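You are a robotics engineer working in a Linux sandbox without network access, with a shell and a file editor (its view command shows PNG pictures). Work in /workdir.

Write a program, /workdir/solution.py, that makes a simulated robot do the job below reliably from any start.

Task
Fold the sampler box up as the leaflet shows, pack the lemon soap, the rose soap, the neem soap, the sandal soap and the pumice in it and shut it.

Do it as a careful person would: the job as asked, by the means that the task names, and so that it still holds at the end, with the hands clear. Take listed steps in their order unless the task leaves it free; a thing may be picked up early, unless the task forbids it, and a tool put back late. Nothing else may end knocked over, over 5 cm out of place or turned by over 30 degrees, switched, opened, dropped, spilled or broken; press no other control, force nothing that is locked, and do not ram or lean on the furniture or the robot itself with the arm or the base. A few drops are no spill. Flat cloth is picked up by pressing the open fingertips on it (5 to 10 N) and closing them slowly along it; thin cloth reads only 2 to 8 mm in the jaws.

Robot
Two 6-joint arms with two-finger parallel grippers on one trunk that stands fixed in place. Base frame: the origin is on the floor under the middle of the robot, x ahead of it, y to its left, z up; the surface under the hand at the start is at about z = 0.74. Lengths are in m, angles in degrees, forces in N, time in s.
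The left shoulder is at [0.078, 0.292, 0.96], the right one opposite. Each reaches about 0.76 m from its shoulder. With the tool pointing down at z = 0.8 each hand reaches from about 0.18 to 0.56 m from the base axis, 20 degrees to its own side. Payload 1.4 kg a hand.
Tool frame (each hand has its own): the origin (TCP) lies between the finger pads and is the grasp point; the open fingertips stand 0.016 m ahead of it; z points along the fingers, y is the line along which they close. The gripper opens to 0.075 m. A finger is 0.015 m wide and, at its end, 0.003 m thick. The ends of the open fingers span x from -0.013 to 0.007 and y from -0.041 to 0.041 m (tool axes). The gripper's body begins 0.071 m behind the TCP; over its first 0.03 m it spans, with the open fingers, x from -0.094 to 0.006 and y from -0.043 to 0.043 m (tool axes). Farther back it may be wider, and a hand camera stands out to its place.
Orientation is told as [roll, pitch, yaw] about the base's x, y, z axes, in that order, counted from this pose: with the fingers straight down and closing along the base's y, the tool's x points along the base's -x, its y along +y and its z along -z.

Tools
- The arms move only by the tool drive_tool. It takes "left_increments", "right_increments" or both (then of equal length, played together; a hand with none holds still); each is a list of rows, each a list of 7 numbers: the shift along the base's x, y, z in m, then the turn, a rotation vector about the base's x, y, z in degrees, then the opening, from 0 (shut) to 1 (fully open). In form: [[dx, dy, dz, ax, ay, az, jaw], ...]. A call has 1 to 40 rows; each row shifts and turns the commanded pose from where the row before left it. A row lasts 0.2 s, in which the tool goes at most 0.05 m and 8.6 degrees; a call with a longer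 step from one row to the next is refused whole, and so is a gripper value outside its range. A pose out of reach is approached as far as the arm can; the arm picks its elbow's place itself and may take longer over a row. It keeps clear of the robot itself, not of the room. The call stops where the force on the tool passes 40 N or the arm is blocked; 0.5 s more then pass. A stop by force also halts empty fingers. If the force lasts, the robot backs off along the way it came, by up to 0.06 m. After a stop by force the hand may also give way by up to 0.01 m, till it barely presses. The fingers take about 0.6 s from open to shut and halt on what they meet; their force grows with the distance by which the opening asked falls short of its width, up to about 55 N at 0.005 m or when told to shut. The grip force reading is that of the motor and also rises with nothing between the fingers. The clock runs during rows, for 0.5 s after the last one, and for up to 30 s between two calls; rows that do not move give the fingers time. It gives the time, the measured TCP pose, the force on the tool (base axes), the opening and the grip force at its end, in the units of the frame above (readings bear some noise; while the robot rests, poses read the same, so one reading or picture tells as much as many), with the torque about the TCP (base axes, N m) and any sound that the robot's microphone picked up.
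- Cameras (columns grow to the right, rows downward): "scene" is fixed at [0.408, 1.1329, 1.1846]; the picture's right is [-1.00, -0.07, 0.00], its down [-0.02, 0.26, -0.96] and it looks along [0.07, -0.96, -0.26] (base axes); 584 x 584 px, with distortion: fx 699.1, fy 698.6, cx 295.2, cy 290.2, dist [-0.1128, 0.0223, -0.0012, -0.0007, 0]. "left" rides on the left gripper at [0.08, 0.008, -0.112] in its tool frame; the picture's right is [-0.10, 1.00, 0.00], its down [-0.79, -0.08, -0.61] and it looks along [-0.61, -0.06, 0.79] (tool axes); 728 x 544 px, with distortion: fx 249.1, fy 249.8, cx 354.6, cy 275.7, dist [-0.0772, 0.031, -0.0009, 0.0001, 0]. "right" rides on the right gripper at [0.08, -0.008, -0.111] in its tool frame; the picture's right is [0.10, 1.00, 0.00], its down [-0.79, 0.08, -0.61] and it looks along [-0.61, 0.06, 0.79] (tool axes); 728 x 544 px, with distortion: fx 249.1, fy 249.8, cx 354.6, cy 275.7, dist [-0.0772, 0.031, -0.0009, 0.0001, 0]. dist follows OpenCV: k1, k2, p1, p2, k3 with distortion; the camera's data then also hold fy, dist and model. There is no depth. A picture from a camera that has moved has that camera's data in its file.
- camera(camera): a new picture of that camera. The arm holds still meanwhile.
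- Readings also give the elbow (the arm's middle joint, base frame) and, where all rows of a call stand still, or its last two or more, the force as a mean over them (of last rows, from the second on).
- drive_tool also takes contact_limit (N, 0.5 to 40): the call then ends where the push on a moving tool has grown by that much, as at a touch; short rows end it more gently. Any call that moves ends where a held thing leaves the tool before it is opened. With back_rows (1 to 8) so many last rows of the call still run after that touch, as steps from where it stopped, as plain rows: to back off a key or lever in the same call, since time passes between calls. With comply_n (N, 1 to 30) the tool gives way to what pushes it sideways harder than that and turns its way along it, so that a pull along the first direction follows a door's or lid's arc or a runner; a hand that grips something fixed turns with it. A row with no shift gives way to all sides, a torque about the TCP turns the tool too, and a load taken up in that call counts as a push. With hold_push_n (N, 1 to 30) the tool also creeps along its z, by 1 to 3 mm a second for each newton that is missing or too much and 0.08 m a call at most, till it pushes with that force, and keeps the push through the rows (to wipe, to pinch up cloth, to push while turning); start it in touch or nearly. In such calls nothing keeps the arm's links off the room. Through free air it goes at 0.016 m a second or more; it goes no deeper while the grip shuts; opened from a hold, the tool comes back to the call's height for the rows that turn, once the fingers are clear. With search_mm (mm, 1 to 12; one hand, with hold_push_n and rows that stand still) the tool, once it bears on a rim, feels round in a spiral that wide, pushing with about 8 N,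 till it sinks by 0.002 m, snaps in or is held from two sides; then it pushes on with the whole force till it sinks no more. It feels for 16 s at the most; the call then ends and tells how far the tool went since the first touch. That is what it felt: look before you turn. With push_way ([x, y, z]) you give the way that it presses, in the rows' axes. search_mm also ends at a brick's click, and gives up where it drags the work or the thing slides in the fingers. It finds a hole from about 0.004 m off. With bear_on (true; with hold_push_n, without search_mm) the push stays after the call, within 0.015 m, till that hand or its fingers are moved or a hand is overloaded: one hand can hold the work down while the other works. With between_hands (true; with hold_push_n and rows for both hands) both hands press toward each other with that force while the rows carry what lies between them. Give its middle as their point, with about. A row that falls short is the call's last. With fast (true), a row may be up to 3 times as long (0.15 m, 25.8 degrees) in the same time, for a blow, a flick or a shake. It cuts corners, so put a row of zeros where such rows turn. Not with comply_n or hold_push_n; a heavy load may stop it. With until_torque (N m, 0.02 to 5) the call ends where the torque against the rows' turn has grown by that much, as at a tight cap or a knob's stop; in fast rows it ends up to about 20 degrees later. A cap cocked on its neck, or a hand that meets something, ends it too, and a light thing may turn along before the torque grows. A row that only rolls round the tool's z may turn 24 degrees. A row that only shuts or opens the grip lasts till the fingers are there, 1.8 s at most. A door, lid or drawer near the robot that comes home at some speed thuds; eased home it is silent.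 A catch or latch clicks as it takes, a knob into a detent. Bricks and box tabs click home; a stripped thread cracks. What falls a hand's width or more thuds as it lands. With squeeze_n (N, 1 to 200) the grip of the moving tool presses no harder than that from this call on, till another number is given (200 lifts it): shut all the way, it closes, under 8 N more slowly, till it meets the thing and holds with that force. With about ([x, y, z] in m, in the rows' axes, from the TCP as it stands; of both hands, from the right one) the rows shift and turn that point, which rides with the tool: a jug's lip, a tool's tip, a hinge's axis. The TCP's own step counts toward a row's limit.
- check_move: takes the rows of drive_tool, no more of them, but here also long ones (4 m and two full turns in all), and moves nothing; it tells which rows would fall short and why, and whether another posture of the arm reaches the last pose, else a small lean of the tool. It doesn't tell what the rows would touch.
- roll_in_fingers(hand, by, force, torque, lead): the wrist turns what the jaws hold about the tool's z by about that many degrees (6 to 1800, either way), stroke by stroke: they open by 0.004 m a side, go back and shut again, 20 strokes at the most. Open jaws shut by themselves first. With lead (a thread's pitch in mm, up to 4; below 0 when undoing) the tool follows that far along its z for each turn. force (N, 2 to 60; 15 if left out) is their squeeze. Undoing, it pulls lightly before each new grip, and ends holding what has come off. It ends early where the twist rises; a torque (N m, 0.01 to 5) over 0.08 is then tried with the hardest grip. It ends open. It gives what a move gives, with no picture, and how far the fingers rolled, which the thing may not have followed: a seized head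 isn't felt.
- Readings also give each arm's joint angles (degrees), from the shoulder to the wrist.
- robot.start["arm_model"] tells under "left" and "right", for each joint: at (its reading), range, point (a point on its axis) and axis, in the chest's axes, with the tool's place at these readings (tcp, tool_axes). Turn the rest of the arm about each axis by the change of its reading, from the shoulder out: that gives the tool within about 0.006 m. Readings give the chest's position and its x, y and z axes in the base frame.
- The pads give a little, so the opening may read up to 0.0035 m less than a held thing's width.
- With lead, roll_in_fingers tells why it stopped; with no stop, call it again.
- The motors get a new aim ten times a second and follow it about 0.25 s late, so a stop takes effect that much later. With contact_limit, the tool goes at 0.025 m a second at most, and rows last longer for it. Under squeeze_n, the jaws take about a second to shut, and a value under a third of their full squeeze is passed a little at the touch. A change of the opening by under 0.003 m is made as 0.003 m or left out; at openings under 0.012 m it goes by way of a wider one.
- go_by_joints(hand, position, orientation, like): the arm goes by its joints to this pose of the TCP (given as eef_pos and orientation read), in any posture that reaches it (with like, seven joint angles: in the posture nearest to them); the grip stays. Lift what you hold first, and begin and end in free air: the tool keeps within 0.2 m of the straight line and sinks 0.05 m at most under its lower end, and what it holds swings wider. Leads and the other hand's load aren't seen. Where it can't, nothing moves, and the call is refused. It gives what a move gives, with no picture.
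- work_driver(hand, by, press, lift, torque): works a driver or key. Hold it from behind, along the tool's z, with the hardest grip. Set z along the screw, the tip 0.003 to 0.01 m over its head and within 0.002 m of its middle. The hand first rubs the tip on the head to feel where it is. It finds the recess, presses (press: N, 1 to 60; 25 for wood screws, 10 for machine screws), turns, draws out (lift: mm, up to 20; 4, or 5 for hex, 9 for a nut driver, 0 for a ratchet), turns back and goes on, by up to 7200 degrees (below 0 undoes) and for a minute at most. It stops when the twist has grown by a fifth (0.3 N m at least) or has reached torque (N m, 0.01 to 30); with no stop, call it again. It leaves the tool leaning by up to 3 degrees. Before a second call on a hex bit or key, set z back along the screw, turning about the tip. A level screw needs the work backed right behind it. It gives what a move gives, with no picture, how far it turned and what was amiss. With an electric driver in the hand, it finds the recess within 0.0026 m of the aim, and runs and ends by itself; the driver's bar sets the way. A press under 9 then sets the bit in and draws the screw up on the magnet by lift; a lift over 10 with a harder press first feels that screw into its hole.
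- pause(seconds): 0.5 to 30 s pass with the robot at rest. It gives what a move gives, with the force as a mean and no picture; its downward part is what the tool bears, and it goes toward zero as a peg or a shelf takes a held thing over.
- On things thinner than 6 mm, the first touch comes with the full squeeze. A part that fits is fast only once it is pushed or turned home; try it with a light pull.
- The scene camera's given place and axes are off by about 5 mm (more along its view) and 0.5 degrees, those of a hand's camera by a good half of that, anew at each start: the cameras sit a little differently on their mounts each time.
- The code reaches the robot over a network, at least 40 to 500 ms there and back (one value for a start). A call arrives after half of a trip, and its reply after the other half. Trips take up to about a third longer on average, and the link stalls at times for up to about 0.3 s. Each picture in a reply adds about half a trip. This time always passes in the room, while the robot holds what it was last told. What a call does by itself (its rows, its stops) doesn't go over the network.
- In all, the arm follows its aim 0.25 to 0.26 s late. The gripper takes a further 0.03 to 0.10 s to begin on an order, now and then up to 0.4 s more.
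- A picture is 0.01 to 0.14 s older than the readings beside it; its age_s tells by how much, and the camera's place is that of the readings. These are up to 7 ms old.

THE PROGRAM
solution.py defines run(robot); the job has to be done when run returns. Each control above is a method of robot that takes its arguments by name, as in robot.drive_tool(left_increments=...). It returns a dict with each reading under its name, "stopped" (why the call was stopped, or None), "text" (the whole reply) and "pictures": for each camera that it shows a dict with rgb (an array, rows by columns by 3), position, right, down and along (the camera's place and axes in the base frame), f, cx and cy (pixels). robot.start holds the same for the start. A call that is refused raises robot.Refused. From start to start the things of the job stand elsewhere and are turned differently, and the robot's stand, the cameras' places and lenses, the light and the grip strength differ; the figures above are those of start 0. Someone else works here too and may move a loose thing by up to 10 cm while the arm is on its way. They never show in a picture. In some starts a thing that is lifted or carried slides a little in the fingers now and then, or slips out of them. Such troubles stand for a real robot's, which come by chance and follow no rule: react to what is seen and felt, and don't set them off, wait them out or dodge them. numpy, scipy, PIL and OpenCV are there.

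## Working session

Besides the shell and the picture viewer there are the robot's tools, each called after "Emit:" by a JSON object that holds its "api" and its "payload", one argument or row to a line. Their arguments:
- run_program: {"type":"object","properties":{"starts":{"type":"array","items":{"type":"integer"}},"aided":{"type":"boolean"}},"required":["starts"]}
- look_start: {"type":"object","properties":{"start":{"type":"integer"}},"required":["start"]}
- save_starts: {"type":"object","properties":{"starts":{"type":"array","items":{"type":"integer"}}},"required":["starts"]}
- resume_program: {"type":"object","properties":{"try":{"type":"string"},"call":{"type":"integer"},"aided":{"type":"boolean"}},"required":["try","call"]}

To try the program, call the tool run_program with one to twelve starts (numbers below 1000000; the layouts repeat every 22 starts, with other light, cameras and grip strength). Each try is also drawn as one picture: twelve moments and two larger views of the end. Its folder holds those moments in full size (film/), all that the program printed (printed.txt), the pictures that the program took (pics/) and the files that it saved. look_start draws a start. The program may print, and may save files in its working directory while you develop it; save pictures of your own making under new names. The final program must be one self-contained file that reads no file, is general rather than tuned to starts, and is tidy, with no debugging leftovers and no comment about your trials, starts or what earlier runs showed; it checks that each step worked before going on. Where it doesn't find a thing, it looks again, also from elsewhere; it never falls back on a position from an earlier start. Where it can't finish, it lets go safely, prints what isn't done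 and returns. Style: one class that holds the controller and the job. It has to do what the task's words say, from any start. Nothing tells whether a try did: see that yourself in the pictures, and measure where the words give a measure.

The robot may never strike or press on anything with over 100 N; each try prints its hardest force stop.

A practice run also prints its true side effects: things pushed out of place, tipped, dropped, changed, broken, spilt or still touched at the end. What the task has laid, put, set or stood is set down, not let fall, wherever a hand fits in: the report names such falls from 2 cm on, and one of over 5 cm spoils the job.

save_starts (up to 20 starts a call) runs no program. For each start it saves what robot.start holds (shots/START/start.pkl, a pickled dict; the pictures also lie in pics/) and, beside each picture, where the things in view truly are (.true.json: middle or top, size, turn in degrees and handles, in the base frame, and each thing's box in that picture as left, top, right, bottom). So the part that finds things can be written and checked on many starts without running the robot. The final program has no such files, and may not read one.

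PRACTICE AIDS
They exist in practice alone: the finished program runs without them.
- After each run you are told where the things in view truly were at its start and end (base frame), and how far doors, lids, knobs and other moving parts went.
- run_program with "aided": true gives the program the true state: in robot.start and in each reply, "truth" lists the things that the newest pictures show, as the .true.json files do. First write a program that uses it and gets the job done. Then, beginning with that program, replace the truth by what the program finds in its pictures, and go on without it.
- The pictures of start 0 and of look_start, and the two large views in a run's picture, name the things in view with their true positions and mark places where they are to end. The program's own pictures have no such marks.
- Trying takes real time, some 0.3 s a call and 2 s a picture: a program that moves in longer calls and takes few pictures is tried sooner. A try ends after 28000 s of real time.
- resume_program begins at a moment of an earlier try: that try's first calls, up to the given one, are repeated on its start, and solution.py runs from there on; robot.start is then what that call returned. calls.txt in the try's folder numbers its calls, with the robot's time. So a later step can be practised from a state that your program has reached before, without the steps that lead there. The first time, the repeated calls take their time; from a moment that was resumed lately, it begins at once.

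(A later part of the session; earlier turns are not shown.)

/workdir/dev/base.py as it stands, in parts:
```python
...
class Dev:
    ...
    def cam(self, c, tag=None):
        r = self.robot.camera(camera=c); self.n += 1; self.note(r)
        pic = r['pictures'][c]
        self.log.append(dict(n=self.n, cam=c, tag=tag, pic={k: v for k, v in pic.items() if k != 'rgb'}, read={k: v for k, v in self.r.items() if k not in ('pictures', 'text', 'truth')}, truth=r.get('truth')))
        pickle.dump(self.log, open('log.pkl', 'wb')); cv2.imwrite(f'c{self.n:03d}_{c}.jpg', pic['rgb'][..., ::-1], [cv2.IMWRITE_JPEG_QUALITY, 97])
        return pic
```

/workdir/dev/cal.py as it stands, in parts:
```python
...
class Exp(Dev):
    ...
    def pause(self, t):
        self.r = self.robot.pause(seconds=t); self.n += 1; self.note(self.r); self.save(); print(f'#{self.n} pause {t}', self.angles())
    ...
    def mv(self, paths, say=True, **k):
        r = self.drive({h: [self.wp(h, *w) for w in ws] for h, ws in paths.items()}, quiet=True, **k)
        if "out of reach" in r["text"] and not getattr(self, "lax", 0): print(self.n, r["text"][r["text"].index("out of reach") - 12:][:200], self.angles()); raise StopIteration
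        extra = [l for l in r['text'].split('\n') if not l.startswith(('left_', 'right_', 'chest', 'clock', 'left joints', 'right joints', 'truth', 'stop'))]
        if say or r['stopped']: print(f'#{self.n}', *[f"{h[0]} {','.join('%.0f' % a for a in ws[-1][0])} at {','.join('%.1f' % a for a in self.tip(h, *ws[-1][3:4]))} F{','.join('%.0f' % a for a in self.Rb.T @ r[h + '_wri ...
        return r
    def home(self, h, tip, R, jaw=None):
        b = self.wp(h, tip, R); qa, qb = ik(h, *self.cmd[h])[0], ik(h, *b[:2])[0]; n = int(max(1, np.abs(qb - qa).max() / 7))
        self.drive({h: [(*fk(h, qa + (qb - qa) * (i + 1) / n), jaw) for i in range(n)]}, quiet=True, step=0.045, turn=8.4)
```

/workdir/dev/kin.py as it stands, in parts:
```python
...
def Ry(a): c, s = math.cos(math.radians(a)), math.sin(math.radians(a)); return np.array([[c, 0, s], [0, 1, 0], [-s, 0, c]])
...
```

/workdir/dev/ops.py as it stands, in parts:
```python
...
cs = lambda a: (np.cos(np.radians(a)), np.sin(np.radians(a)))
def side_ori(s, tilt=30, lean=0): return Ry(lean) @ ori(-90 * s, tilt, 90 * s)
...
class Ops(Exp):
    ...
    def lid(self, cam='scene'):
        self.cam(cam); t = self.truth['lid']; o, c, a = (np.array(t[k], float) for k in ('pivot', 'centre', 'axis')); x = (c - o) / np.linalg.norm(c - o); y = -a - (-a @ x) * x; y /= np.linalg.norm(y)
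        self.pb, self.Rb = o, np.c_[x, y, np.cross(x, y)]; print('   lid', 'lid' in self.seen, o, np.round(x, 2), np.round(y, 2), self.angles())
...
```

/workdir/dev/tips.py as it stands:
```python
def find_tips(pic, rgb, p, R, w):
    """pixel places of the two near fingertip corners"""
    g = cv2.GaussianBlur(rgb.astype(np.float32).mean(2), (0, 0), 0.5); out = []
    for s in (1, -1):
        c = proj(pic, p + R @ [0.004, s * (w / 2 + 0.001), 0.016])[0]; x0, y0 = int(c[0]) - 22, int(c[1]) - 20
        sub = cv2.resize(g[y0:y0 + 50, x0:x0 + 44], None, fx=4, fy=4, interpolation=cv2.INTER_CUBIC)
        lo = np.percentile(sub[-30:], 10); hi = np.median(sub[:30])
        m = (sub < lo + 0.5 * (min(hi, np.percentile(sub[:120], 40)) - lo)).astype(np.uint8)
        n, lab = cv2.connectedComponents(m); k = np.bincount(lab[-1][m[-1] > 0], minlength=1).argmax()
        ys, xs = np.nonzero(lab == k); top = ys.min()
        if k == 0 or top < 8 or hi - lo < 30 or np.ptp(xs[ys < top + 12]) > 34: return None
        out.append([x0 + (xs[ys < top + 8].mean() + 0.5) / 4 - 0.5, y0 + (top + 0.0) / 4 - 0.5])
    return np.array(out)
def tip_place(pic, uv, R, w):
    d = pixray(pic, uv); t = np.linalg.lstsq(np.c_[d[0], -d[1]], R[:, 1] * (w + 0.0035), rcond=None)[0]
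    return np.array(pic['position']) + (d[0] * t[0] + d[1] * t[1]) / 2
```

```bash
cd /workdir; cat dev/ops.py
```

```text
NAME = {1: 'left', -1: 'right'}
cs = lambda a: (np.cos(np.radians(a)), np.sin(np.radians(a)))
def side_ori(s, tilt=30, lean=0): return Ry(lean) @ ori(-90 * s, tilt, 90 * s)
def finger_pts(side, w):
    zs = np.arange(16, -57, -2.); Z = [f[0] for f in FINGER][::-1]; a, b, t = [np.interp(zs, Z, [f[i] for f in FINGER][::-1]) for i in (1, 2, 3)]
    return np.vstack([np.c_[x, side * (w / 2 + y), zs - 16] for x in (a, b) for y in (0 * t, t)])
TIP0 = np.array([0, 0, 0.016])
class Ops(Exp):
    def ang(self, n): return self.truth[n]['now']
    def hold(self, s, u, v, tilt=30, f=20):
        g = NAME[s]; R = side_ori(s, tilt); off = np.array([0.004, 0, 0.016]); self.frame()
        self.home(g, [u, v, 85], R, 0); self.mv({g: [([u, v, 20], R, 0, off), ([u, v, 3], R, 0, off)]}, False)
        self.H = lambda fu=0, fv=0, fz=f: ([u, v, 2], R, 0, off, [fu, fv, -fz])
        self.mv({g: [self.H(0, -s * 2)]}, step=0.006); self.frame()
    def unhold(self, s):
        p, R, j, off, f = self.H(); self.mv({NAME[s]: [([p[0], p[1], 3], R, 0, off), ([p[0], p[1], 85], R, 0, off)]}, False)
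    def park(self, s, z=130): self.home(NAME[s], [0, s * 200, z], side_ori(s, 20))
    def wall(self, s):
        h, g = NAME[s], NAME[-s]; H = self.H; off = np.array([-0.002, -s * 0.0025, 0.016]); N = 11
        W = lambda d, z, R, fi=0, fz=0: ([0, s * d, z], R, 0, off, [0, -s * fi, fz])
        def E(a, R, fi, fz, r=49, dz=0):
            c, n = cs(a); return W(81.5 + r * c + 1.5 * n, 1.5 + r * n - 1.5 * c + dz, R, fi, fz)
        T = lambda t: ori(0, t, 90 * s)
        self.home(h, [0, s * 137, 70], T(0), 0); self.mv({h: [W(136, 20, T(0)), W(136, 5, T(0))]}, False); self.mv({h: [W(134, -1, T(0))]}, False, step=0.004)
        self.mv({h: [W(130.5, 0, T(0), 3, -2), W(130.5, 0, T(0), N, -3)], g: [H(), H(0, s * N * 0.8)]}, False, step=0.004)
        self.mv({h: [E(a, T(-t), N, z) for a, t, z in [(8, 3, 2), (15, 6, 2), (22, 9, 1), (28, 12, 0)]]}, step=0.003)
        self.mv({h: [W(138, 16, T(0)), W(138, 1.5, T(10))], g: [H()]}, step=0.01)
        self.mv({h: [E(7, T(10), 3, 0, dz=-5)] + [E(a, T(10), 8, 1, dz=-5) for a in (10, 20, 30, 40)], g: [H(), H(0, s * 6)]}, False, step=0.004)
        self.mv({h: [E(50, T(10), 6, 0, dz=-5), E(60, T(10), 5, 0, dz=-6), E(75, T(10), 4, 0, dz=-8), E(85, T(15), 4, 0, dz=-11)] + [E(a, T(20), 4 * cs(a)[1], 4 * cs(a)[0], 38) for a in (100, 112, 124, 136)], g: [H(0, s * 3)]}, step=0.006)
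        self.mv({h: [E(a, T(20), 8 * cs(a)[1], 8 * cs(a)[0], 38) for a in (144, 152, 161)]}, step=0.003)
        self.pause(8)
        self.mv({h: [E(a, T(20), 0, 0, 38) for a in (140, 120, 100, 80, 60)] + [W(110, 70, T(10))], g: [H()]}, step=0.015)
    def ear(self, s, e, top=152):
        h, g = NAME[s], NAME[-s]; self.frame(); near = e < 0
        def W(b, w, z, r, tilt=0, twist=0, f=1.5, lean=0):
            c, n = cs(b); d, nn = np.array([e * c, -s * n, 0]), np.array([e * n, s * c, 0]); R = ori(s * twist * near, tilt, 90 * s)
            P = finger_pts(-s, w) @ R.T; z0 = z - P[0, 2]; P = P[P[:, 2] + z0 < 50]
            k = np.exp(-(P @ nn - (P @ nn).min()) / 1.0); sup = k @ P / k.sum()
            p = np.array([e * 61, s * (81.5 + lean), 0]) + r * d + 1.5 * nn - sup
            return ([p[0], p[1], z0], R, w / 75, TIP0, list(-f * nn))
        b0 = min(0, self.ang(f"{h} {'front' if e < 0 else 'back'} ear")); a = W(b0 - 20, 0, 14, 45, 25, 50, 0, 1)
        self.home(h, [a[0][0], a[0][1] + s * 10, 70], a[1], 0); self.mv({h: [a]}, False)
        self.mv({h: [W(b0, 0, 14, 45, 25, 50, 0.5), W(0, 0, 14, 45, 25, 50, 1), W(15, 0, 14, 45, 25, 50, 1.5), W(30, 0, 14, 45, 25, 50, 1.5), W(45, 0, 20, 42, 20, 50)]}, step=0.006)
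        wid = lambda b, r=40: r * cs(b)[1] + 3
        self.mv({h: [W(60, 20, 30, 40, 10, 35), W(75, 52, 33, 40, 0, 15, 2), W(90, 58, 33, 40, f=2.5), W(105, 56, 33, 40, f=2.5), W(118, 48, 33, 40, f=2.5)]}, step=0.008)
        def Q(u, w, f=0): return ([e * u, s * (82 - w / 2), 33], R0, w / 75, TIP0, [-e * f, 0, 0])
        edge = 17 if near else 5
        self.mv({h: [Q(61 + edge - 26, wid(130), 3), Q(61 + edge - 30, wid(140), 3)]}, step=0.005)
        u = e * self.tip(h, TIP0)[0]; d = 61 + edge - u; w = 4 + d * np.tan(np.radians(180 - top)); print('   d', round(d, 1), 'w', round(w, 1))
        self.mv({h: [Q(61 + edge - 30, w, 3)]}, step=0.005); self.pause(6)
        self.mv({h: [Q(61 + edge - 28, 28), Q(61 + edge - 20, 38), Q(61 + edge - 14, 50)]}, False, step=0.012); p, R = self.cmd[h]; self.drive({h: [(p + [0, 0, 0.045], R, None)]}, quiet=True); print(self.angles())
    def pinch(self, s, u=-20, r=22, pitch=0, a=None):
        """take side wall s between the fingers; returns a waypoint maker"""
        g = NAME[s]; self.frame(); a = self.ang(NAME[s] + ' side') if a is None else a; c, n = cs(a)
        R = Rx(-s * (90 - a)) @ Ry(pitch) @ R0; P = lambda r: np.array([u, s * (81.5 + r * c), 1.5 + r * n])
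        self.home(g, P(85), R, 0.45); self.mv({g: [(P(r), R, 0.45, TIPC)]}, False); self.mv({g: [(P(r), R, 0, TIPC)]}, squeeze_n=200)
        def G(tip=0, cu=0, f=(0, 0, 0), jaw=0, d=(0, 0, 0), r=r):
            T = Ry(tip); c0 = np.array([cu, 0, 1.5]); return (c0 + T @ (P(r) - c0) + d, T @ R, jaw, TIPC, list(f))
        self.G = G; self.H = lambda fu=0, fv=0, fz=15: G(f=(fu, fv, -fz))
    def front(self, s, a0, v=42, tilt=23):
        h, g = NAME[s], NAME[-s]; self.frame()
        d = lambda t: np.array([-cs(t)[0], cs(t)[1]]); n = lambda t: np.array([-cs(t)[1], -cs(t)[0]])
        def P(a, b, c, r): return np.array([-64.5, 1.5]) + 49.1 * d(a) + 6.6 * d(a + b) + r * d(a + b + c) + 1.5 * n(a + b + c)
        def W(p, w, f=(0, 0), lean=0): return ([p[0], s * v, p[1]], side_ori(s, tilt, lean), w / 75, np.array([0.003, s * w / 2000, 0.016]), [f[0], 0, f[1]])
        A = lambda a, f=2.5: W(P(a, 0, 0, 45.8) + [-4.7, -13], 0, -f * n(a), -max(0, min(10, (a - 30) / 2)))
        a = A(a0 - 8, 0); self.home(h, [a[0][0] - 8, s * v, 130], a[1], 0); self.mv({h: [a]}, False)
        self.mv({h: [A(a) for a in np.linspace(a0, 60, 4)]}, step=0.006)
        self.mv({h: [A(a) for a in (70, 80)] + [W(P(90, 0, 0, 33) + [-2.5, 0], 0, (3, 0), -20)]}, step=0.006)
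        B = lambda b, c, w, lean=0, r=33, f=4: W(P(90, b, c, r) + [-2.5 * (b + c < 85), 0], w, -f * n(90 + b + c), lean)
        self.mv({h: [B(15, 5, 0, -20), B(30, 10, 0, -20), B(45, 15, 10, -15), B(55, 20, 25, -5), B(65, 25, 32)]}, step=0.005)
        self.mv({h: [W([-26, 52], 32, (0, -15))]}, step=0.004)
        wid = lambda b, c: P(90, b, c, 33)[0] + 66 + 2
        self.mv({h: [W([-26, 55], 42, (0, -4), 5)] + [B(b, c, wid(b, c), f=5) for b, c in ((80, 30), (85, 40))]}, step=0.004)
        self.mv({h: [B(b, c, wid(b, c), f=0) for b, c in ((85, 55), (90, 65), (90, 75))]}, step=0.004)
        off = np.array([0.003, 0, 0.016]); R = side_ori(s, tilt)
        self.mv({h: [([-61.2, s * v, 20], R, 0, off)]}, squeeze_n=30); print(self.r[h + '_gripper_width'], self.r['text'].split('\n')[-1])
        self.mv({h: [([-61.2, s * v, 20], R, 0.4, off), ([-61.2, s * v, 90], R, 0.4, off)]}, squeeze_n=200); self.cam(h)
    def nudge(self, s, u=-25, tilt=30):
        h = NAME[s]; self.frame(); R = side_ori(s, tilt); off = np.array([-0.008, 0, 0.016]); W = lambda v, z, f=0: ([u, s * v, z], R, 0, off, [0, -s * f, 0])
        self.home(h, [u, s * 105, 80], R, 0); self.mv({h: [W(102, 38), W(85, 38), W(80, 38, 2)]}, step=0.008); self.mv({h: [W(102, 38), W(102, 90)]})
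    def sounds(self): return [l for l in self.r['text'].split('\n') if not l.startswith(('left', 'right', 'chest', 'clock'))]
    def seat(self, s, v=35, tilt=20):
        h = NAME[s]; self.frame(); R = side_ori(s, tilt); off = np.array([0.003, 0, 0.016]); W = lambda z, f=0: ([-59.5, s * v, z], R, 0, off, [0, 0, -f])
        self.mv({h: [W(75), W(58)]}, False); self.mv({h: [W(52, 18)]}, step=0.003); print(self.sounds()); self.mv({h: [W(90)]})
    def letgo(self, s, up=0.06):
        g = NAME[s]; p, R = self.pose(g); self.drive({g: [(p, R, 0.45), (p, R, 0.45), (p + [0, 0, up], R, 0.45)]}, quiet=True)
    def under(self, s, a, R, r=122, v=100, edge=117.3, f=1.5, gap=0, c0=(64.5, 1.5)):
        """closed finger against the underside of a panel at angle a"""
        c, n = cs(a); d, nn = np.array([c, 0, n]), np.array([-n, 0, c]); P = np.vstack([finger_pts(1, 0), finger_pts(-1, 0)]) @ R.T
        P = P[v + s * P[:, 1] < edge]; k = np.exp((P @ nn - (P @ nn).max()) / 0.7); sup = k @ P / k.sum()
        p = np.array([c0[0], 0, c0[1]]) + r * d - (1.5 + gap) * nn - sup
        return ([p[0], s * v, p[2]], R, 0, TIP0, list(f * nn))
    def back(self, s):
        h, g = NAME[s], NAME[-s]; G = self.G; T = lambda p, t=50: Ry(p) @ ori(0, t, 90 * s)
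        self.mv({g: [G(-a, -66, (0, 0, -2)) for a in (6, 12, 17)]}, step=0.01)
        w = self.under(s, 22, T(-15), f=0); self.home(h, [w[0][0], s * 165, 110], w[1], 0); self.mv({h: [([w[0][0], s * 150, w[0][2]], *w[1:]), w]})
        self.mv({g: [G(-10, -66, (0, 0, -3)), G(-5, -66, (0, 0, -4)), G(f=(0, 0, -12))]}, step=0.01)
        self.mv({h: [self.under(s, a, T(-15)) for a in (30, 40, 50, 60)]}, step=0.012)
        self.mv({h: [self.under(s, a, T(-10)) for a in (70, 80, 90, 98)]}, step=0.012); self.pause(4)
        w = self.under(s, 45, T(-15), f=0)
        self.mv({h: [self.under(s, a, T(-10), f=0) for a in (80, 60)] + [w, ([w[0][0], s * 150, w[0][2] + 30], *w[1:])]}, step=0.02)
    def lidframe(self):
        a, b = self.ang('back wall'), self.ang('back wall') + self.ang('lid'); return np.array([64.5 + 49.2 * cs(a)[0], 0, 1.5 + 49.2 * cs(a)[1]]), Ry(-b)
    def wing(self, s, top=110, at=75):
        h = NAME[s]; self.frame(); o, L = self.lidframe()
        def W(gam, w, out=0, r=4):
            Rl = Rx(-s * (90 - gam)) @ R0; c, n = cs(gam); d, nn = np.array([0, s * c, n]), np.array([0, -s * n, c])
            return (o + L @ (np.array([at, s * 77, 0]) + (r + out) * d + 1.5 * nn), L @ Rl, w / 75, np.array([-0.002, -s * w / 2000, 0.016]))
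        a = W(50, 50, 55); self.home(h, a[0], a[1], a[2]); self.mv({h: [a, W(50, 50)]}); self.cam('scene')
        self.mv({h: [W(50, 30), W(55, 15), W(60, 0)]}, step=0.004)
        self.mv({h: [W(g, 0) for g in np.linspace(70, top, 5)]}, turn=4); self.pause(5); self.cam('scene')
        self.mv({h: [W(90, 0), W(80, 30), W(80, 40, 60)]})
    def backfold(self, s, top=68, p0=-45, x0=0.35):
        g = NAME[s]; self.pinch(s, u=25, r=20, pitch=p0, a=90); d = (x0 - self.pb[0]) * 1000 / self.Rb[0, 0]; G = self.G
        self.mv({g: [G(d=(d, 0, 0))]}, step=0.012)
        self.mv({g: [G(a, 64.5, (0, 0, -3), d=(d, 0, 0)) for a in np.linspace(0, top, 9)[1:]]}, turn=4); self.pause(5)
        self.mv({g: [G(a, 64.5, (0, 0, -1), d=(d, 0, 0)) for a in np.linspace(top, 0, 9)[1:]]}, turn=6); self.letgo(s); self.frame()
    def wingpose(self, s, gam, al=65, s0=70, r=8, w=0, back=0):
        o, L = self.lidframe(); c, n = cs(gam); d, nn = np.array([0, s * c, n]), np.array([0, -s * n, c])
        z = -(cs(al)[0] * np.array([1, 0, 0]) + cs(al)[1] * d); y = -s * nn; R = np.c_[np.cross(y, z), y, z]
        if R[0, 0] > 0: R = R @ Rz(180)
        return (o + L @ (np.array([s0, s * 77, 0]) + r * d - back * z), L @ R, w / 75, TIPC)
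    def wing1(self, s, g0=20, top=120):
        h = NAME[s]; self.frame(); W = lambda *a, **k: self.wingpose(s, *a, **k)
        a = W(g0, w=45, back=70); self.home(h, a[0] + [0, 0, 30], a[1], a[2]); self.mv({h: [a, W(g0, w=45)]}); self.cam('scene')
        ws = [W(g) for g in np.linspace(g0, top, 9)]; back = [W(g) for g in (top - 20, top - 45)]; out = [W(top - 45, w=30), W(top - 45, w=30, back=70)]
        self.mv({h: [W(g0, w=25), ws[0]]}); self.mv({h: ws[1:]}, turn=5); self.pause(4); self.cam('scene')
        self.mv({h: back}); self.mv({h: out})
    def raise_lid(self, s, x0=0.36, tr=45, lam=65, al=65, s0=42, v=58):
        """hand s takes the lid, the other one holds the tray"""
        h, g = NAME[s], NAME[-s]; self.pinch(-s, u=-5, r=20, pitch=13, a=90); G = self.G; d = np.array([(x0 - self.pb[0]) * 1000, 0, 0])
        self.mv({g: [G(d=d)]}, step=0.012); self.mv({g: [G(-a, -66, (0, 0, -1), d=d) for a in np.linspace(0, tr, 5)[1:]]})
        def F(t, b, lam, w, out=0, f=0):
            c0 = np.array([-66, 0, 1.5]); p = c0 + Ry(-t) @ [130.5, 0, 0] + (49.2 + s0) * np.array([cs(b)[0], 0, cs(b)[1]]) + d
            return (p + [0, s * (v + out), 0], Ry(90 - lam) @ side_ori(s, al), w / 75, TIPC, [-f * cs(b)[1], 0, f * cs(b)[0]])
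        sh = np.array([cs(lam)[1], 0, -cs(lam)[0]]) * 14
        a, b = F(tr, tr, lam, 70, 80), F(tr, tr, lam, 70); a, b = (a[0] + sh,) + a[1:], (b[0] + sh,) + b[1:]
        self.home(h, a[0] + [0, 0, 20], a[1], a[2]); self.mv({h: [a, b]})
        self.mv({h: [F(tr, tr + 8, lam - 4, 30), F(tr, tr + 12, tr + 12, 0)]}, squeeze_n=200); self.cam('scene')
        ts = np.linspace(0, 1, 6)[1:]; Rg = G(-tr)[1]
        self.mv({g: [G(-tr, -66, (0, 0, -1), d=d)]}, squeeze_n=10)
        self.mv({g: [(lambda w: (w[0], Rg) + w[2:])(G(-tr * (1 - t), -66, (0, 0, -4 * t), d=d)) for t in ts], h: [F(tr * (1 - t), tr + 12 + (78 - tr) * t, tr + 12 + (78 - tr) * t, 0, f=1.2 * t) for t in ts]}); self.pause(3); self.cam('scene'); print(self.angles())
        p, R = self.pose(g); self.drive({g: [(p, R, 0.4), (p, R, 0.4), (p - 0.06 * R[:, 2], R, 0.4)]}, quiet=True, squeeze_n=200); self.cam('scene'); print(self.angles())
    def lid(self, cam='scene'):
        self.cam(cam); t = self.truth['lid']; o, c, a = (np.array(t[k], float) for k in ('pivot', 'centre', 'axis')); x = (c - o) / np.linalg.norm(c - o); y = -a - (-a @ x) * x; y /= np.linalg.norm(y)
        self.pb, self.Rb = o, np.c_[x, y, np.cross(x, y)]; print('   lid', 'lid' in self.seen, o, np.round(x, 2), np.round(y, 2), self.angles())
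    def wing_turn(self, s, al=50, s0=58, top=112):
        h = NAME[s]; R = Ry(90) @ side_ori(s, al)
        def W(g, w=0, out=0): T = Rx(s * g); return (np.array([s0, s * 77, 0]) + T @ [0, s * (12 + out), 0], T @ R, w / 75, TIPC)
        a = W(0, 40, 55); self.home(h, a[0], a[1], a[2]); self.mv({h: [W(0, 40)]}); self.mv({h: [W(0)]}, False)
        self.mv({h: [W(g) for g in np.linspace(0, top, 9)[1:]]}); self.pause(4)
        self.mv({h: [W(90), W(68)]}, False); self.mv({h: [W(68, 30), W(68, 30, 45), W(30, 30, 70)]})
    def wing_press(self, s, al=60, s0=58, g0=62):
        h = NAME[s]; R = Ry(90) @ side_ori(s, al)
        def W(v, n, w, f=(0, 0)): return ([s0, s * v, n], R, w / 75, np.array([-0.005, np.sign(R[2, 1]) * w / 2000, 0.016]), [0, s * f[0], f[1]])
        def A(g, w=0, r=28, f=2, over=0):
            c, n = cs(g); return W(77 + r * c + 1.5 * n, r * n - 1.5 * c + over * c, w, (-f * n, f * c))
        self.mv({h: [W(125, 22, 55), W(97, 22, 55)]}); self.cam(h)
        self.mv({h: [A(g0, 55, over=6), A(75, 55, over=8), A(90, 55)]}, step=0.006); self.mv({h: [A(105, 50, f=3), A(120, 45, f=3), W(55, 22, 38, (-3, 0))]}, step=0.006); self.cam(h)
        self.mv({h: [W(44, 20, 30, (-2, 0))]}, step=0.006); self.mv({h: [W(44, 14, 19), W(44, 4, 0)]}, step=0.004, squeeze_n=200); self.pause(3); print(self.r[h + '_gripper_width']); self.cam(h)
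    def cur(self, h):
        p, R = self.C[h].true(*self.cmd[h]); return self.Rb.T @ (p + R @ TIPC - self.pb) * 1000, self.Rb.T @ R
    def slip(self, s, w=40, out=80):
        h = NAME[s]; p, R = self.cur(h); d = np.array([0, 0, w / 2 - 8]); self.mv({h: [(p + d * 0.5, R, w / 150), (p + d, R, w / 75), (p + d, R, w / 75), (p + d + [0, s * out, 0], R, w / 75)]})
    def regrip(self, s, s0=32, v=56, al=70):
        h = NAME[s]; p, R = self.cur(h); R2 = Ry(90) @ side_ori(s, al)
        self.mv({h: [(p + [0, 0, 3], R, 0.2), (p + [0, 0, 3], R, 0.2), ([s0, s * v, p[2] + 3], R2, 0.2)]}, step=0.01); self.mv({h: [([s0, s * v, p[2] - 2], R2, 0)]})
    def flap_turn(self, s, al=38, v=25, top=106, lean=28):
        h, g = NAME[s], NAME[-s]; R = Ry(90) @ side_ori(s, al); pg, Rg = self.cur(g)
        def W(gam, b, w=0, out=0): T = Ry(-gam); return (Ry(b) @ (np.array([119.2, 0, 0]) + T @ ([12, s * v, 0] - out * R[:, 2])), Ry(b) @ T @ R, w / 75, TIPC)
        G = lambda b: (Ry(b) @ pg, Ry(b) @ Rg, 0, TIPC)
        a = W(0, 0, 40, 65); self.home(h, a[0], a[1], a[2]); self.mv({h: [W(0, 0, 40)]}); self.mv({h: [W(0, 0)]}, False)
        ts = np.linspace(0, 1, 9)[1:]; self.mv({h: [W(top * t, lean * t) for t in ts], g: [G(lean * t) for t in ts]}); self.pause(4)
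        self.mv({h: [W(85, lean / 2), W(64, 0)], g: [G(lean / 2), G(0)]}, False); self.mv({h: [W(64, 0, 30), W(64, 0, 30, 55), W(30, 0, 30, 70)]})
    def flap_press(self, s, al=30, v=20, g0=60):
        h = NAME[s]; R = Ry(90) @ side_ori(s, al)
        def W(x, n, w, f=(0, 0)): return ([x, s * v, n], R, w / 75, np.array([0.001, np.sign(R[2, 1]) * w / 2000, 0.016]), [f[0], 0, f[1]])
        def A(g, w=0, r=28, f=2.5, over=0):
            c, n = cs(g); return W(119.2 + r * c + 1.5 * n, r * n - 1.5 * c + over * c, w, (-f * n, f * c))
        self.mv({h: [W(165, 22, 55), W(140, 22, 55)]}); self.cam(h)
        self.mv({h: [A(g0, 55, over=6), A(75, 55, over=8), A(90, 55)]}, step=0.006); self.mv({h: [A(105, 50, f=3), A(120, 45, f=3), W(97, 22, 38, (-3, 0))]}, step=0.006); self.cam(h)
        self.mv({h: [W(84, 20, 30, (-2, 0))]}, step=0.006); self.mv({h: [W(84, 14, 19), W(84, 5, 0)]}, step=0.004, squeeze_n=200); self.pause(5); print(self.r[h + '_gripper_width']); self.cam(h)
        self.mv({h: [W(84, 15, 20), W(84, 30, 45), W(130, 35, 55), W(170, 35, 55)]})
```

```bash
cd /workdir; cat runs/040_start20/log.txt | tail -50; cat dev/e25.py dev/e24.py dev/e23.py dev/sheet.py; ls runs/040_start20; python3 dev/sheet.py last
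```

```text
   lid True [ 0.417 -0.083  0.784] [0.03 0.   1.  ] [ 0.02  1.   -0.  ] B[328, -81, 742] -91 t0 BW=59 L=29 LF=-1 RLW=172
#146 l 48,135,-2 at 46.3,134.7,-1.3 F-1,-1,-0   B[328, -80, 742] -92 t0 BW=59 L=29 LF=-1 RLW=172
   lid True [ 0.418 -0.082  0.785] [0.02 0.   1.  ] [ 0.03  1.   -0.  ] B[328, -80, 742] -92 t0 BW=59 L=29 LF=-1 RLW=172
#149 l 58,89,0 at 57.1,88.3,1.4 F0,0,2   B[328, -79, 742] -92 t0 BW=59 L=29 LF=-1 RLW=172
#151 l 58,73,11 at 58.4,72.5,11.8 F2,1,0   B[329, -79, 742] -92 t0 BW=60 LLW=112 L=29 LF=-4 RLW=172
#152 pause 4 B[329, -79, 742] -92 t0 BW=60 LLW=112 L=29 LF=-4 RLW=172
#154 l 58,148,41 at 58.2,149.0,41.6 F-1,0,-0   B[329, -77, 742] -92 t0 BW=60 LLW=64 L=29 LF=-1 RLW=172
   lid True [ 0.417 -0.08   0.785] [0.02 0.   1.  ] [ 0.03  1.   -0.  ] B[329, -77, 742] -92 t0 BW=60 LLW=64 L=29 LF=-1 RLW=172
#156 l 58,97,22 at 56.8,97.0,23.2 F0,1,2   B[328, -77, 742] -92 t0 BW=60 LLW=64 L=29 LF=-1 RLW=172
#158 l 58,78,28 at 58.3,79.4,28.6 F0,2,2   B[328, -77, 742] -92 t0 BW=60 LLW=89 L=29 LF=-1 RLW=172
#159 l 58,55,22 at 57.3,56.1,26.3 F-0,1,1   B[330, -79, 742] -93 t0 BW=60 LLW=123 L=29 LF=-1 RLW=172
#161 l 58,44,20 at 57.3,46.2,23.0 F0,2,-0   B[330, -79, 742] -93 t0 BW=60 LLW=138 L=29 LF=-1 RLW=172
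#162 l 58,44,4 at 56.4,46.8,2.3 F1,2,-1   B[327, -81, 742] -91 t0 BW=60 LLW=172 L=29 LF=-1 RLW=172
#163 pause 3 B[327, -81, 742] -91 t0 BW=60 LLW=172 L=29 LF=-1 RLW=172
0.0055
   lid True [ 0.416 -0.083  0.784] [0.02 0.   1.  ] [ 0.02  1.   -0.  ] B[327, -81, 742] -91 t0 BW=60 LLW=172 L=29 LF=-1 RLW=172
#166 l 32,56,6 at 43.0,51.7,1.4 F4,-0,-2   B[327, -79, 742] -92 t0 BW=58 LLW=162 L=31 LF=-1 RLW=172
#167 l 32,56,1 at 42.4,52.3,0.1 F4,0,1   B[325, -80, 742] -91 t1 BW=57 LLW=172 L=33 LF=-1 RLW=172
#168 r 56,-125,11 at 56.6,-122.6,9.8 F-0,0,-1   B[325, -88, 741] -86 t0 BW=55 LLW=172 L=34 LF=-1 RLW=84
   lid True [ 0.418 -0.082  0.781] [0.02 0.   1.  ] [-0.06  1.    0.  ] B[325, -88, 742] -86 t0 BW=55 LLW=172 L=34 LF=-1 RLW=84
#171 r 131,-25,0 at 132.5,-23.4,-1.2 F0,0,0   B[325, -88, 741] -86 t0 BW=54 LLW=172 L=35 LF=-1 RLW=84
#173 r 108,-25,-44 at 102.4,-21.9,-42.0 F1,1,1 l 30,55,-18 at 32.7,53.9,-21.9 F1,-0,1   B[317, -85, 743] -86 t1 BW=38 LLW=172 L=25 LF=102 RLW=84
#174 pause 4 B[317, -85, 743] -86 t1 BW=38 LLW=172 L=25 LF=102 RLW=84
#176 r 177,-68,34 at 176.0,-66.8,34.2 F-1,0,1   B[317, -88, 741] -86 t0 BW=47 LLW=172 L=41 LF=58 RLW=84
   lid True [ 0.415 -0.081  0.778] [0.02 0.   1.  ] [-0.07  1.    0.  ] B[317, -88, 741] -86 t0 BW=47 LLW=172 L=41 LF=58 RLW=84
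#178 r 140,-20,22 at 141.4,-19.4,20.9 F1,-0,0   B[317, -88, 741] -86 t0 BW=47 LLW=172 L=41 LF=58 RLW=84
#180 r 121,-20,28 at 120.2,-19.4,28.3 F3,-0,1   B[317, -87, 742] -86 t0 BW=46 LLW=172 L=42 LF=93 RLW=84
#181 r 97,-20,22 at 96.2,-20.0,26.0 F2,-0,3   B[318, -87, 742] -85 t1 BW=41 LLW=172 L=48 LF=127 RLW=84
#183 r 84,-20,20 at 85.2,-20.2,23.4 F2,0,1   B[318, -86, 742] -85 t1 BW=41 LLW=172 L=48 LF=138 RLW=84
#184 r 84,-20,5 at 84.5,-19.3,4.6 F3,0,-1   B[317, -85, 742] -86 t0 BW=41 LLW=172 L=49 LF=157 RLW=84
#185 pause 5 B[317, -85, 742] -86 t0 BW=41 LLW=172 L=49 LF=157 RLW=84
0.015
#187 r 170,-20,35 at 167.9,-17.8,35.7 F-1,-1,1   B[316, -85, 742] -86 t0 BW=41 LLW=172 L=48 LF=80 RLW=84
B[316, -85, 742] -86 t0 BW=41 LLW=172 L=48 LF=80 RLW=84
def run(robot):
    D = Ops(robot, (39, 144)); D.terse = 1; D.lid(); p, R = D.cur('left'); D.mv({'left': [(p, R, 0.5), (p, R, 0.5), (p + [0, 80, 0], R, 0.5)]}); D.lid()
    D.wing_turn(1); D.lid(); D.wing_press(1); D.lid(); D.regrip(1); D.slip(-1); D.lid()
    D.flap_turn(-1); D.lid(); D.flap_press(-1); D.cam('scene'); print(D.angles())
def run(robot):
    D = Ops(robot, (35, 107)); D.letgo(1); D.park(1); D.raise_lid(1); D.home('right', [-20, -190, 130], side_ori(-1, 45, -15), 0); D.lid()
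    D.wing_turn(-1); D.lid(); D.wing_press(-1); D.cam('scene')
def run(robot):
    D = Ops(robot, (35, 107)); D.letgo(1); D.park(1); D.backfold(-1, 62); D.cam('scene')
    D.park(-1); D.cam('right'); print(D.angles()); D.truth.setdefault('lid', {'now': 0})
    D.wing1(-1); D.cam('right')
import sys,glob,cv2,numpy as np
d=sorted(glob.glob('/workdir/runs/*'))[-1] if sys.argv[1]=='last' else glob.glob(f'/workdir/runs/{sys.argv[1]}_*')[0]
fs=sorted(glob.glob(d+'/c*.jpg'))
if len(sys.argv)>2: fs=[f for f in fs if int(f.split('/c')[-1][:3]) in map(int,sys.argv[2:])]
ims=[]
for f in fs:
    im=cv2.imread(f)
    if 'scene' in f: im=im[110:546]
    else: im=cv2.rotate(im,cv2.ROTATE_180)
    im=cv2.resize(im,(480,360),interpolation=cv2.INTER_AREA); cv2.putText(im,f.split('/')[-1][1:-4],(4,16),0,0.55,(0,255,255),1); ims.append(im)
c=3 if len(ims)>4 else 2
while len(ims)%c: ims.append(ims[0]*0)
cv2.imwrite('/workdir/v/a.png',np.vstack([np.hstack(ims[i:i+c]) for i in range(0,len(ims),c)]))
c145_scene.jpg
c147_scene.jpg
c155_scene.jpg
c157_left.jpg
c160_left.jpg
c164_left.jpg
c165_scene.jpg
c169_scene.jpg
c177_scene.jpg
c179_right.jpg
c182_right.jpg
c186_right.jpg
c188_scene.jpg
calls.txt
film
film.png
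log.pkl
log.txt
pics
printed.txt
solution.py
states.pkl
```

View /workdir/v/a.png

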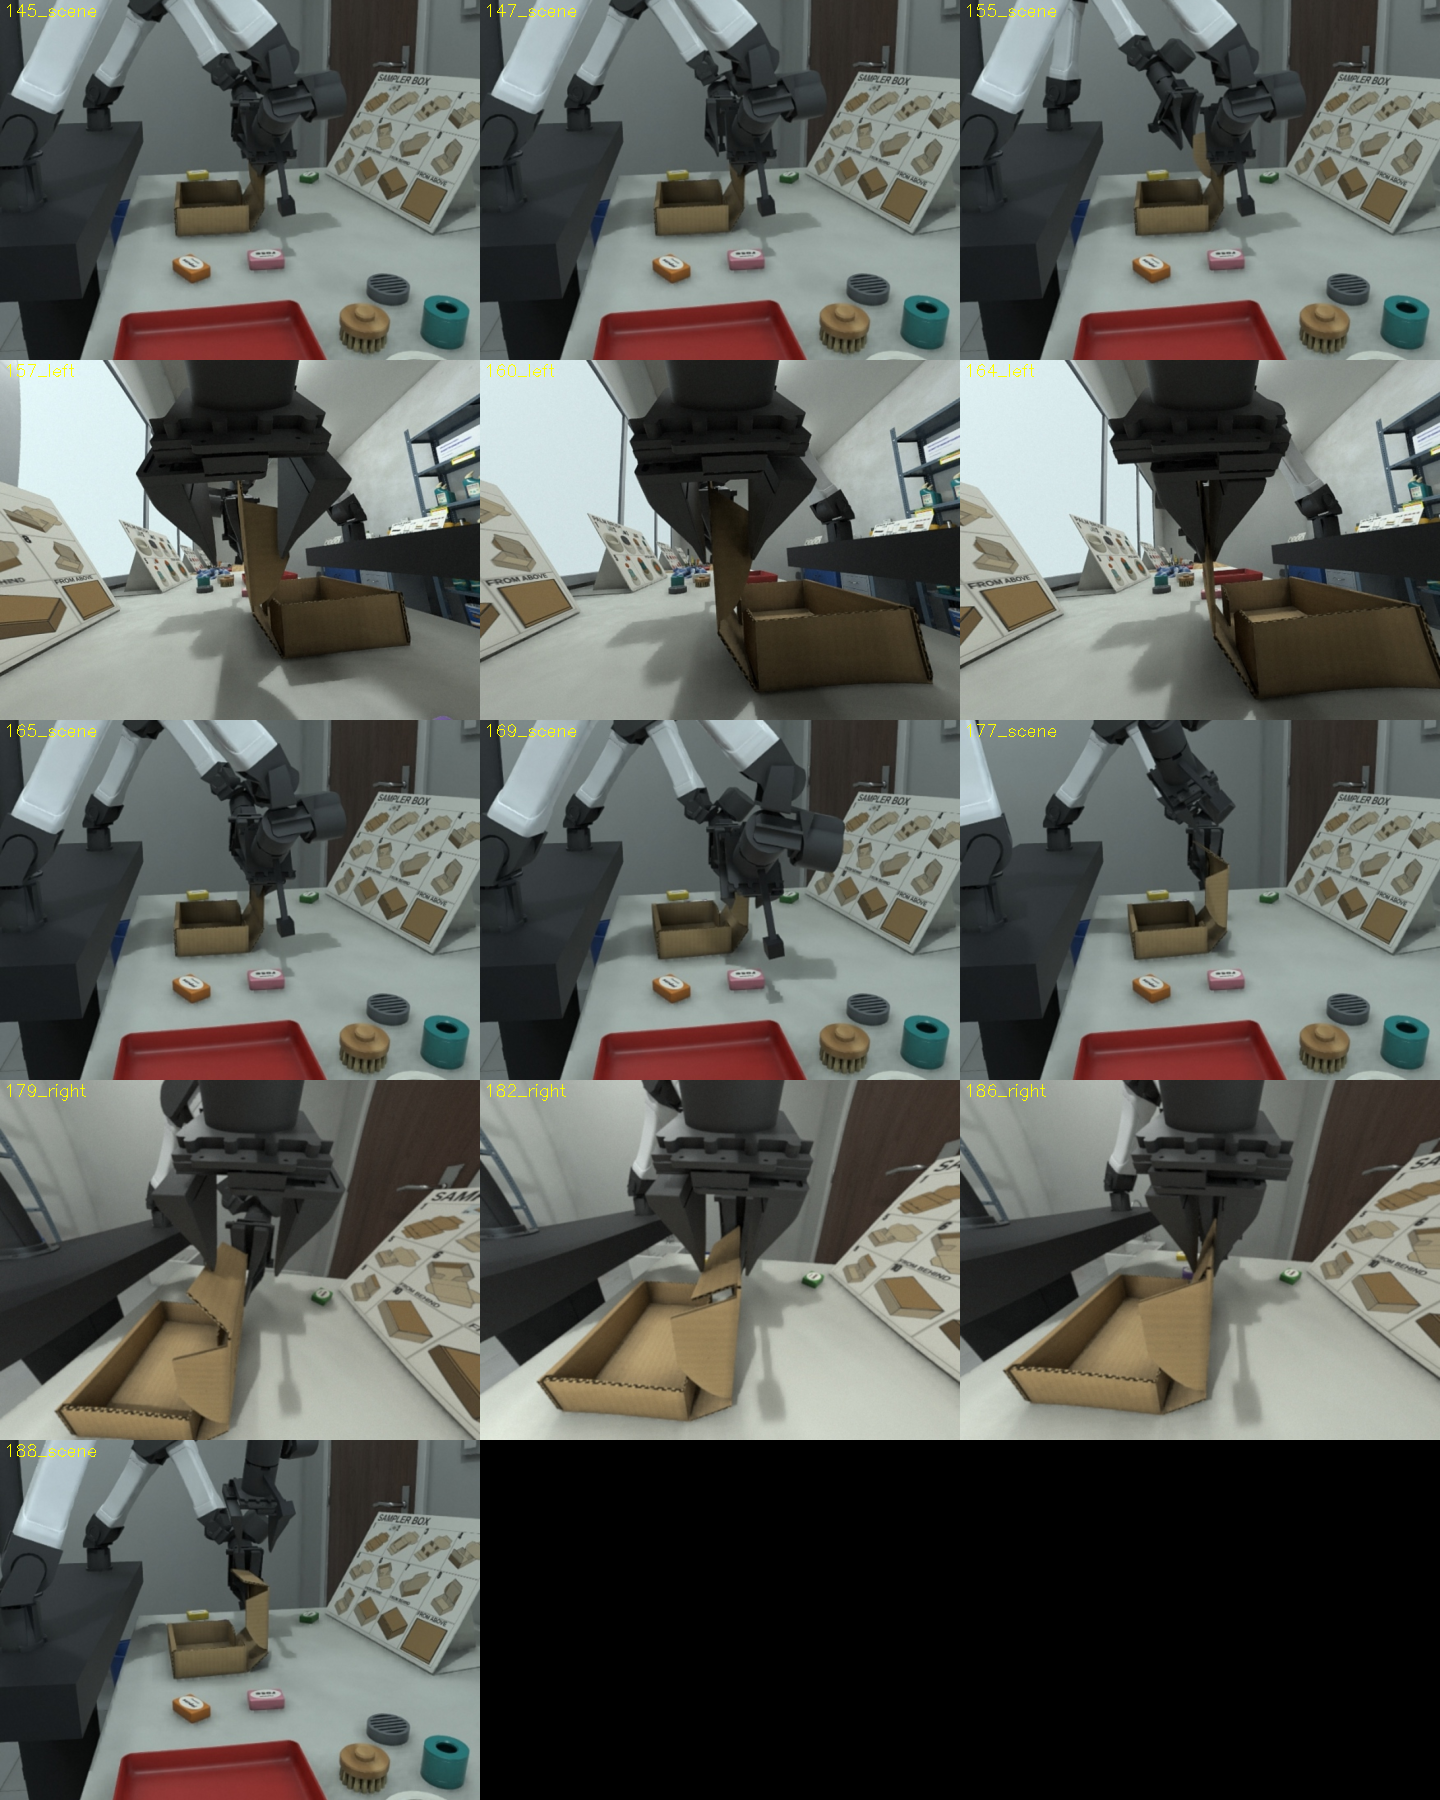

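```bash
cd /workdir; cat > dev/e26.py <<'E'
def run(robot):
    D = Ops(robot, (40, 188)); D.terse = 1; D.lid(); s = -1; h = 'right'
    R = Ry(90) @ side_ori(s, 30)
    def W(x, n, w, f=(0, 0)): return ([x, s * 20, n], R, w / 75, np.array([0.001, np.sign(R[2, 1]) * w / 2000, 0.016]), [f[0], 0, f[1]])
    def A(g, w=0, r=28, f=2.5, over=0):
        c, n = cs(g); return W(119.2 + r * c + 1.5 * n, r * n - 1.5 * c + over * c, w, (-f * n, f * c))
    D.mv({h: [W(140, 28, 55), A(90, 55), A(105, 55), A(120, 50)]}, step=0.008)
    for g in (110, 100, 90, 80, 70): D.mv({h: [A(g, 55, f=0)]}, step=0.002)
    D.pause(10)
    D.mv({h: [W(170, 35, 55)]})
    R = Ry(90) @ side_ori(s, 60)
    def W(v, n, w, f=(0, 0)): return ([62, s * v, n], R, w / 75, np.array([-0.005, np.sign(R[2, 1]) * w / 2000, 0.016]), [0, s * f[0], f[1]])
    def A(g, w=0, r=28, f=2, over=0):
        c, n = cs(g); return W(77 + r * c + 1.5 * n, r * n - 1.5 * c + over * c, w, (-f * n, f * c))
    a = W(135, 28, 55); D.home(h, a[0] + np.array([40, 0, 0]), a[1], a[2]); D.mv({h: [a, W(97, 28, 55)]})
    D.mv({h: [A(90, 55), A(105, 55), A(120, 50)]}, step=0.008)
    for g in (110, 100, 90, 80, 70): D.mv({h: [A(g, 55, f=0)]}, step=0.002)
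    D.pause(10); D.cam('scene')
E
sh dev/mk.sh e26; cat dev/mk.sh
```

```text
cd /workdir; cat dev/base.py dev/kin.py dev/flat.py dev/tips.py dev/cal.py dev/geo.py dev/ops.py dev/$1.py > solution.py
```

Emit:
{"api": "resume_program", "payload": {
  "try": "040_start20",
  "call": 188,
  "aided": true
}}

```text
start 20: the program ran to its end; ended at 435 s after 19 calls; force stops 0; side effects: sampler lid is still touched; sampler left dust is still touched; picture: runs/041_start20/film.png
truly, at the start (base frame, m): sampler box middle [0.349, -0.086, 0.741], turned -91.0 degrees; lemon soap middle [0.315, 0.197, 0.749], turned 10.0 degrees; sampler box inside top [0.35, -0.086, 0.743], turned -91.0 degrees; rose soap middle [0.394, -0.285, 0.749], turned 177.0 degrees; neem soap middle [0.589, 0.128, 0.749], turned 51.0 degrees; sandal soap middle [0.283, -0.295, 0.749], turned -59.0 degrees; pumice middle [0.36, 0.101, 0.749], turned -167.0 degrees; sampler box right side middle [0.347, -0.192, 0.741], turned to -0.0 degrees (shut 90.0, open 0.0); sampler box left front ear middle [0.26, 0.022, 0.741], turned to -0.0 degrees (shut 90.0, open 0.0); sampler box left side middle [0.35, 0.021, 0.741], turned to -0.0 degrees (shut 90.0, open 0.0); sampler box right front ear middle [0.257, -0.19, 0.741], turned to -0.0 degrees (shut 90.0, open 0.0); sampler box right back ear middle [0.436, -0.193, 0.741], turned to 0.0 degrees (shut 90.0, open 0.0); sampler box front wall middle [0.259, -0.084, 0.741], turned to -0.0 degrees (shut 90.0, open 0.0); sampler box back wall middle [0.438, -0.087, 0.741], turned to -0.0 degrees (shut 90.0, open 0.0); sampler box wall top middle [0.232, -0.084, 0.741], turned to -0.0 degrees (shut 90.0, open 0.0); sampler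 box inner wall middle [0.204, -0.083, 0.741], turned to 0.0 degrees (shut 90.0, open 0.0)
truly, at the end (base frame, m): sampler box middle [0.317, -0.085, 0.741], turned -86.0 degrees; lemon soap middle [0.315, 0.197, 0.749], turned 10.0 degrees; rose soap middle [0.394, -0.285, 0.749], turned 177.0 degrees; neem soap middle [0.589, 0.128, 0.749], turned 51.0 degrees; sandal soap middle [0.283, -0.295, 0.749], turned -59.0 degrees; sampler box left lid wing middle [0.412, -0.019, 0.837], turned to 172.0 degrees (shut 90.0, open 0.0); sampler box right lid wing middle [0.406, -0.152, 0.837], turned to 103.5 degrees (shut 90.0, open 0.0); sampler box lid middle [0.418, -0.078, 0.834], turned to 46.6 degrees (shut 90.0, open 0.0); sampler box left back ear middle [0.375, -0.027, 0.766], turned to 88.0 degrees (shut 90.0, open 0.0); sampler box lid flap middle [0.4, -0.079, 0.893], turned to 93.0 degrees (shut 90.0, open 0.0); sampler box back wall middle [0.399, -0.079, 0.758], turned to 42.2 degrees (shut 90.0, open 0.0); sampler box right back ear middle [0.381, -0.134, 0.766], turned to 90.1 degrees (shut 90.0, open 0.0); sampler box left side middle [0.311, -0.003, 0.766], turned to 90.5 degrees (shut 90.0, open 0.0); sampler box right side middle [0.322, -0.166, 0.766], turned to 90.2 degrees (shut 90.0, open 0.0); sampler box wall top middle [0.255, -0.089, 0.791], turned to 80.5 degrees (shut 90.0, open 0.0); sampler box inner wall middle [0.259, -0.088, 0.767], turned to 98.5 degrees (shut 90.0, open 0.0)
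truly, parts that move: sampler box right side turns from 90 (shut) to 0 (open) degrees: -0 at the start, -0 to 90.2 on the way, 90.2 at the end; sampler box left front ear turns from 90 (shut) to 0 (open) degrees: -0 at the start, -0 to -0 on the way, -0 at the end; sampler box left side turns from 90 (shut) to 0 (open) degrees: -0 at the start, -0 to 90.5 on the way, 90.5 at the end; sampler box right front ear turns from 90 (shut) to 0 (open) degrees: -0 at the start, -0 to -0 on the way, -0 at the end; sampler box right back ear turns from 90 (shut) to 0 (open) degrees: 0 at the start, 0 to 90.2 on the way, 90.1 at the end; sampler box front wall turns from 90 (shut) to 0 (open) degrees: -0 at the start, -0 to -0 on the way, -0 at the end; sampler box back wall turns from 90 (shut) to 0 (open) degrees: -0 at the start, -0 to 60.1 on the way, 42.2 at the end; sampler box wall top turns from 90 (shut) to 0 (open) degrees: -0 at the start, -0 to 80.5 on the way, 80.5 at the end
```

```bash
cd /workdir; cat $(ls -d runs/* | tail -1)/log.txt
```

```text
   lid True [ 0.418 -0.078  0.774] [0. 0. 1.] [-0.07  1.   -0.  ] B[316, -85, 742] -86 t0 BW=41 LLW=172 L=48 LF=80 RLW=84
#190 r 106,-20,25 at 106.9,-19.9,23.2 F3,-1,0   B[316, -85, 742] -86 t0 BW=41 LLW=172 L=48 LF=124 RLW=84
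#191 r 111,-20,27 at 110.7,-19.2,27.2 F0,-0,-1   B[316, -85, 742] -86 t0 BW=42 LLW=172 L=48 LF=116 RLW=84
#192 r 116,-20,28 at 113.7,-19.5,28.3 F1,-0,-1   B[316, -85, 742] -86 t0 BW=42 LLW=172 L=48 LF=109 RLW=84
#193 r 121,-20,28 at 118.6,-19.2,28.9 F-0,0,-1   B[316, -85, 742] -86 t0 BW=42 LLW=172 L=47 LF=100 RLW=84
#194 r 126,-20,27 at 123.3,-19.3,27.8 F-1,-1,-0   B[316, -85, 742] -86 t0 BW=42 LLW=172 L=47 LF=93 RLW=84
#195 r 130,-20,26 at 128.4,-19.0,25.7 F-1,-0,1   B[317, -85, 742] -86 t0 BW=42 LLW=172 L=47 LF=93 RLW=84
#196 pause 10 B[317, -85, 741] -86 t0 BW=42 LLW=172 L=47 LF=93 RLW=84
#197 r 170,-20,35 at 167.0,-18.4,35.2 F-0,-1,0   B[317, -85, 741] -86 t0 BW=42 LLW=172 L=47 LF=93 RLW=84
#199 r 62,-97,28 at 58.9,-96.5,28.4 F0,-1,-1   B[316, -85, 741] -86 t0 BW=42 LLW=172 L=47 LF=93 RLW=84
#200 r 62,-64,25 at 61.0,-61.6,24.8 F-0,-1,2   B[316, -85, 741] -86 t0 BW=42 LLW=172 L=47 LF=93 RLW=126
#201 r 62,-69,27 at 61.5,-67.0,27.1 F0,-2,-1   B[317, -85, 741] -86 t0 BW=42 LLW=172 L=47 LF=93 RLW=117
#202 r 62,-74,28 at 61.3,-71.6,28.4 F1,-0,0   B[317, -85, 741] -86 t0 BW=42 LLW=172 L=47 LF=93 RLW=109
#203 r 62,-78,28 at 61.7,-76.6,28.2 F-0,1,1   B[317, -85, 741] -86 t0 BW=42 LLW=172 L=47 LF=93 RLW=104
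#204 r 62,-83,27 at 61.9,-81.9,27.3 F1,-1,2   B[317, -85, 741] -86 t0 BW=42 LLW=172 L=47 LF=93 RLW=104
#205 r 62,-88,26 at 62.8,-85.9,25.5 F0,1,1   B[317, -85, 741] -86 t0 BW=42 LLW=172 L=47 LF=93 RLW=104
#206 pause 10 B[317, -85, 741] -86 t0 BW=42 LLW=172 L=47 LF=93 RLW=104
```

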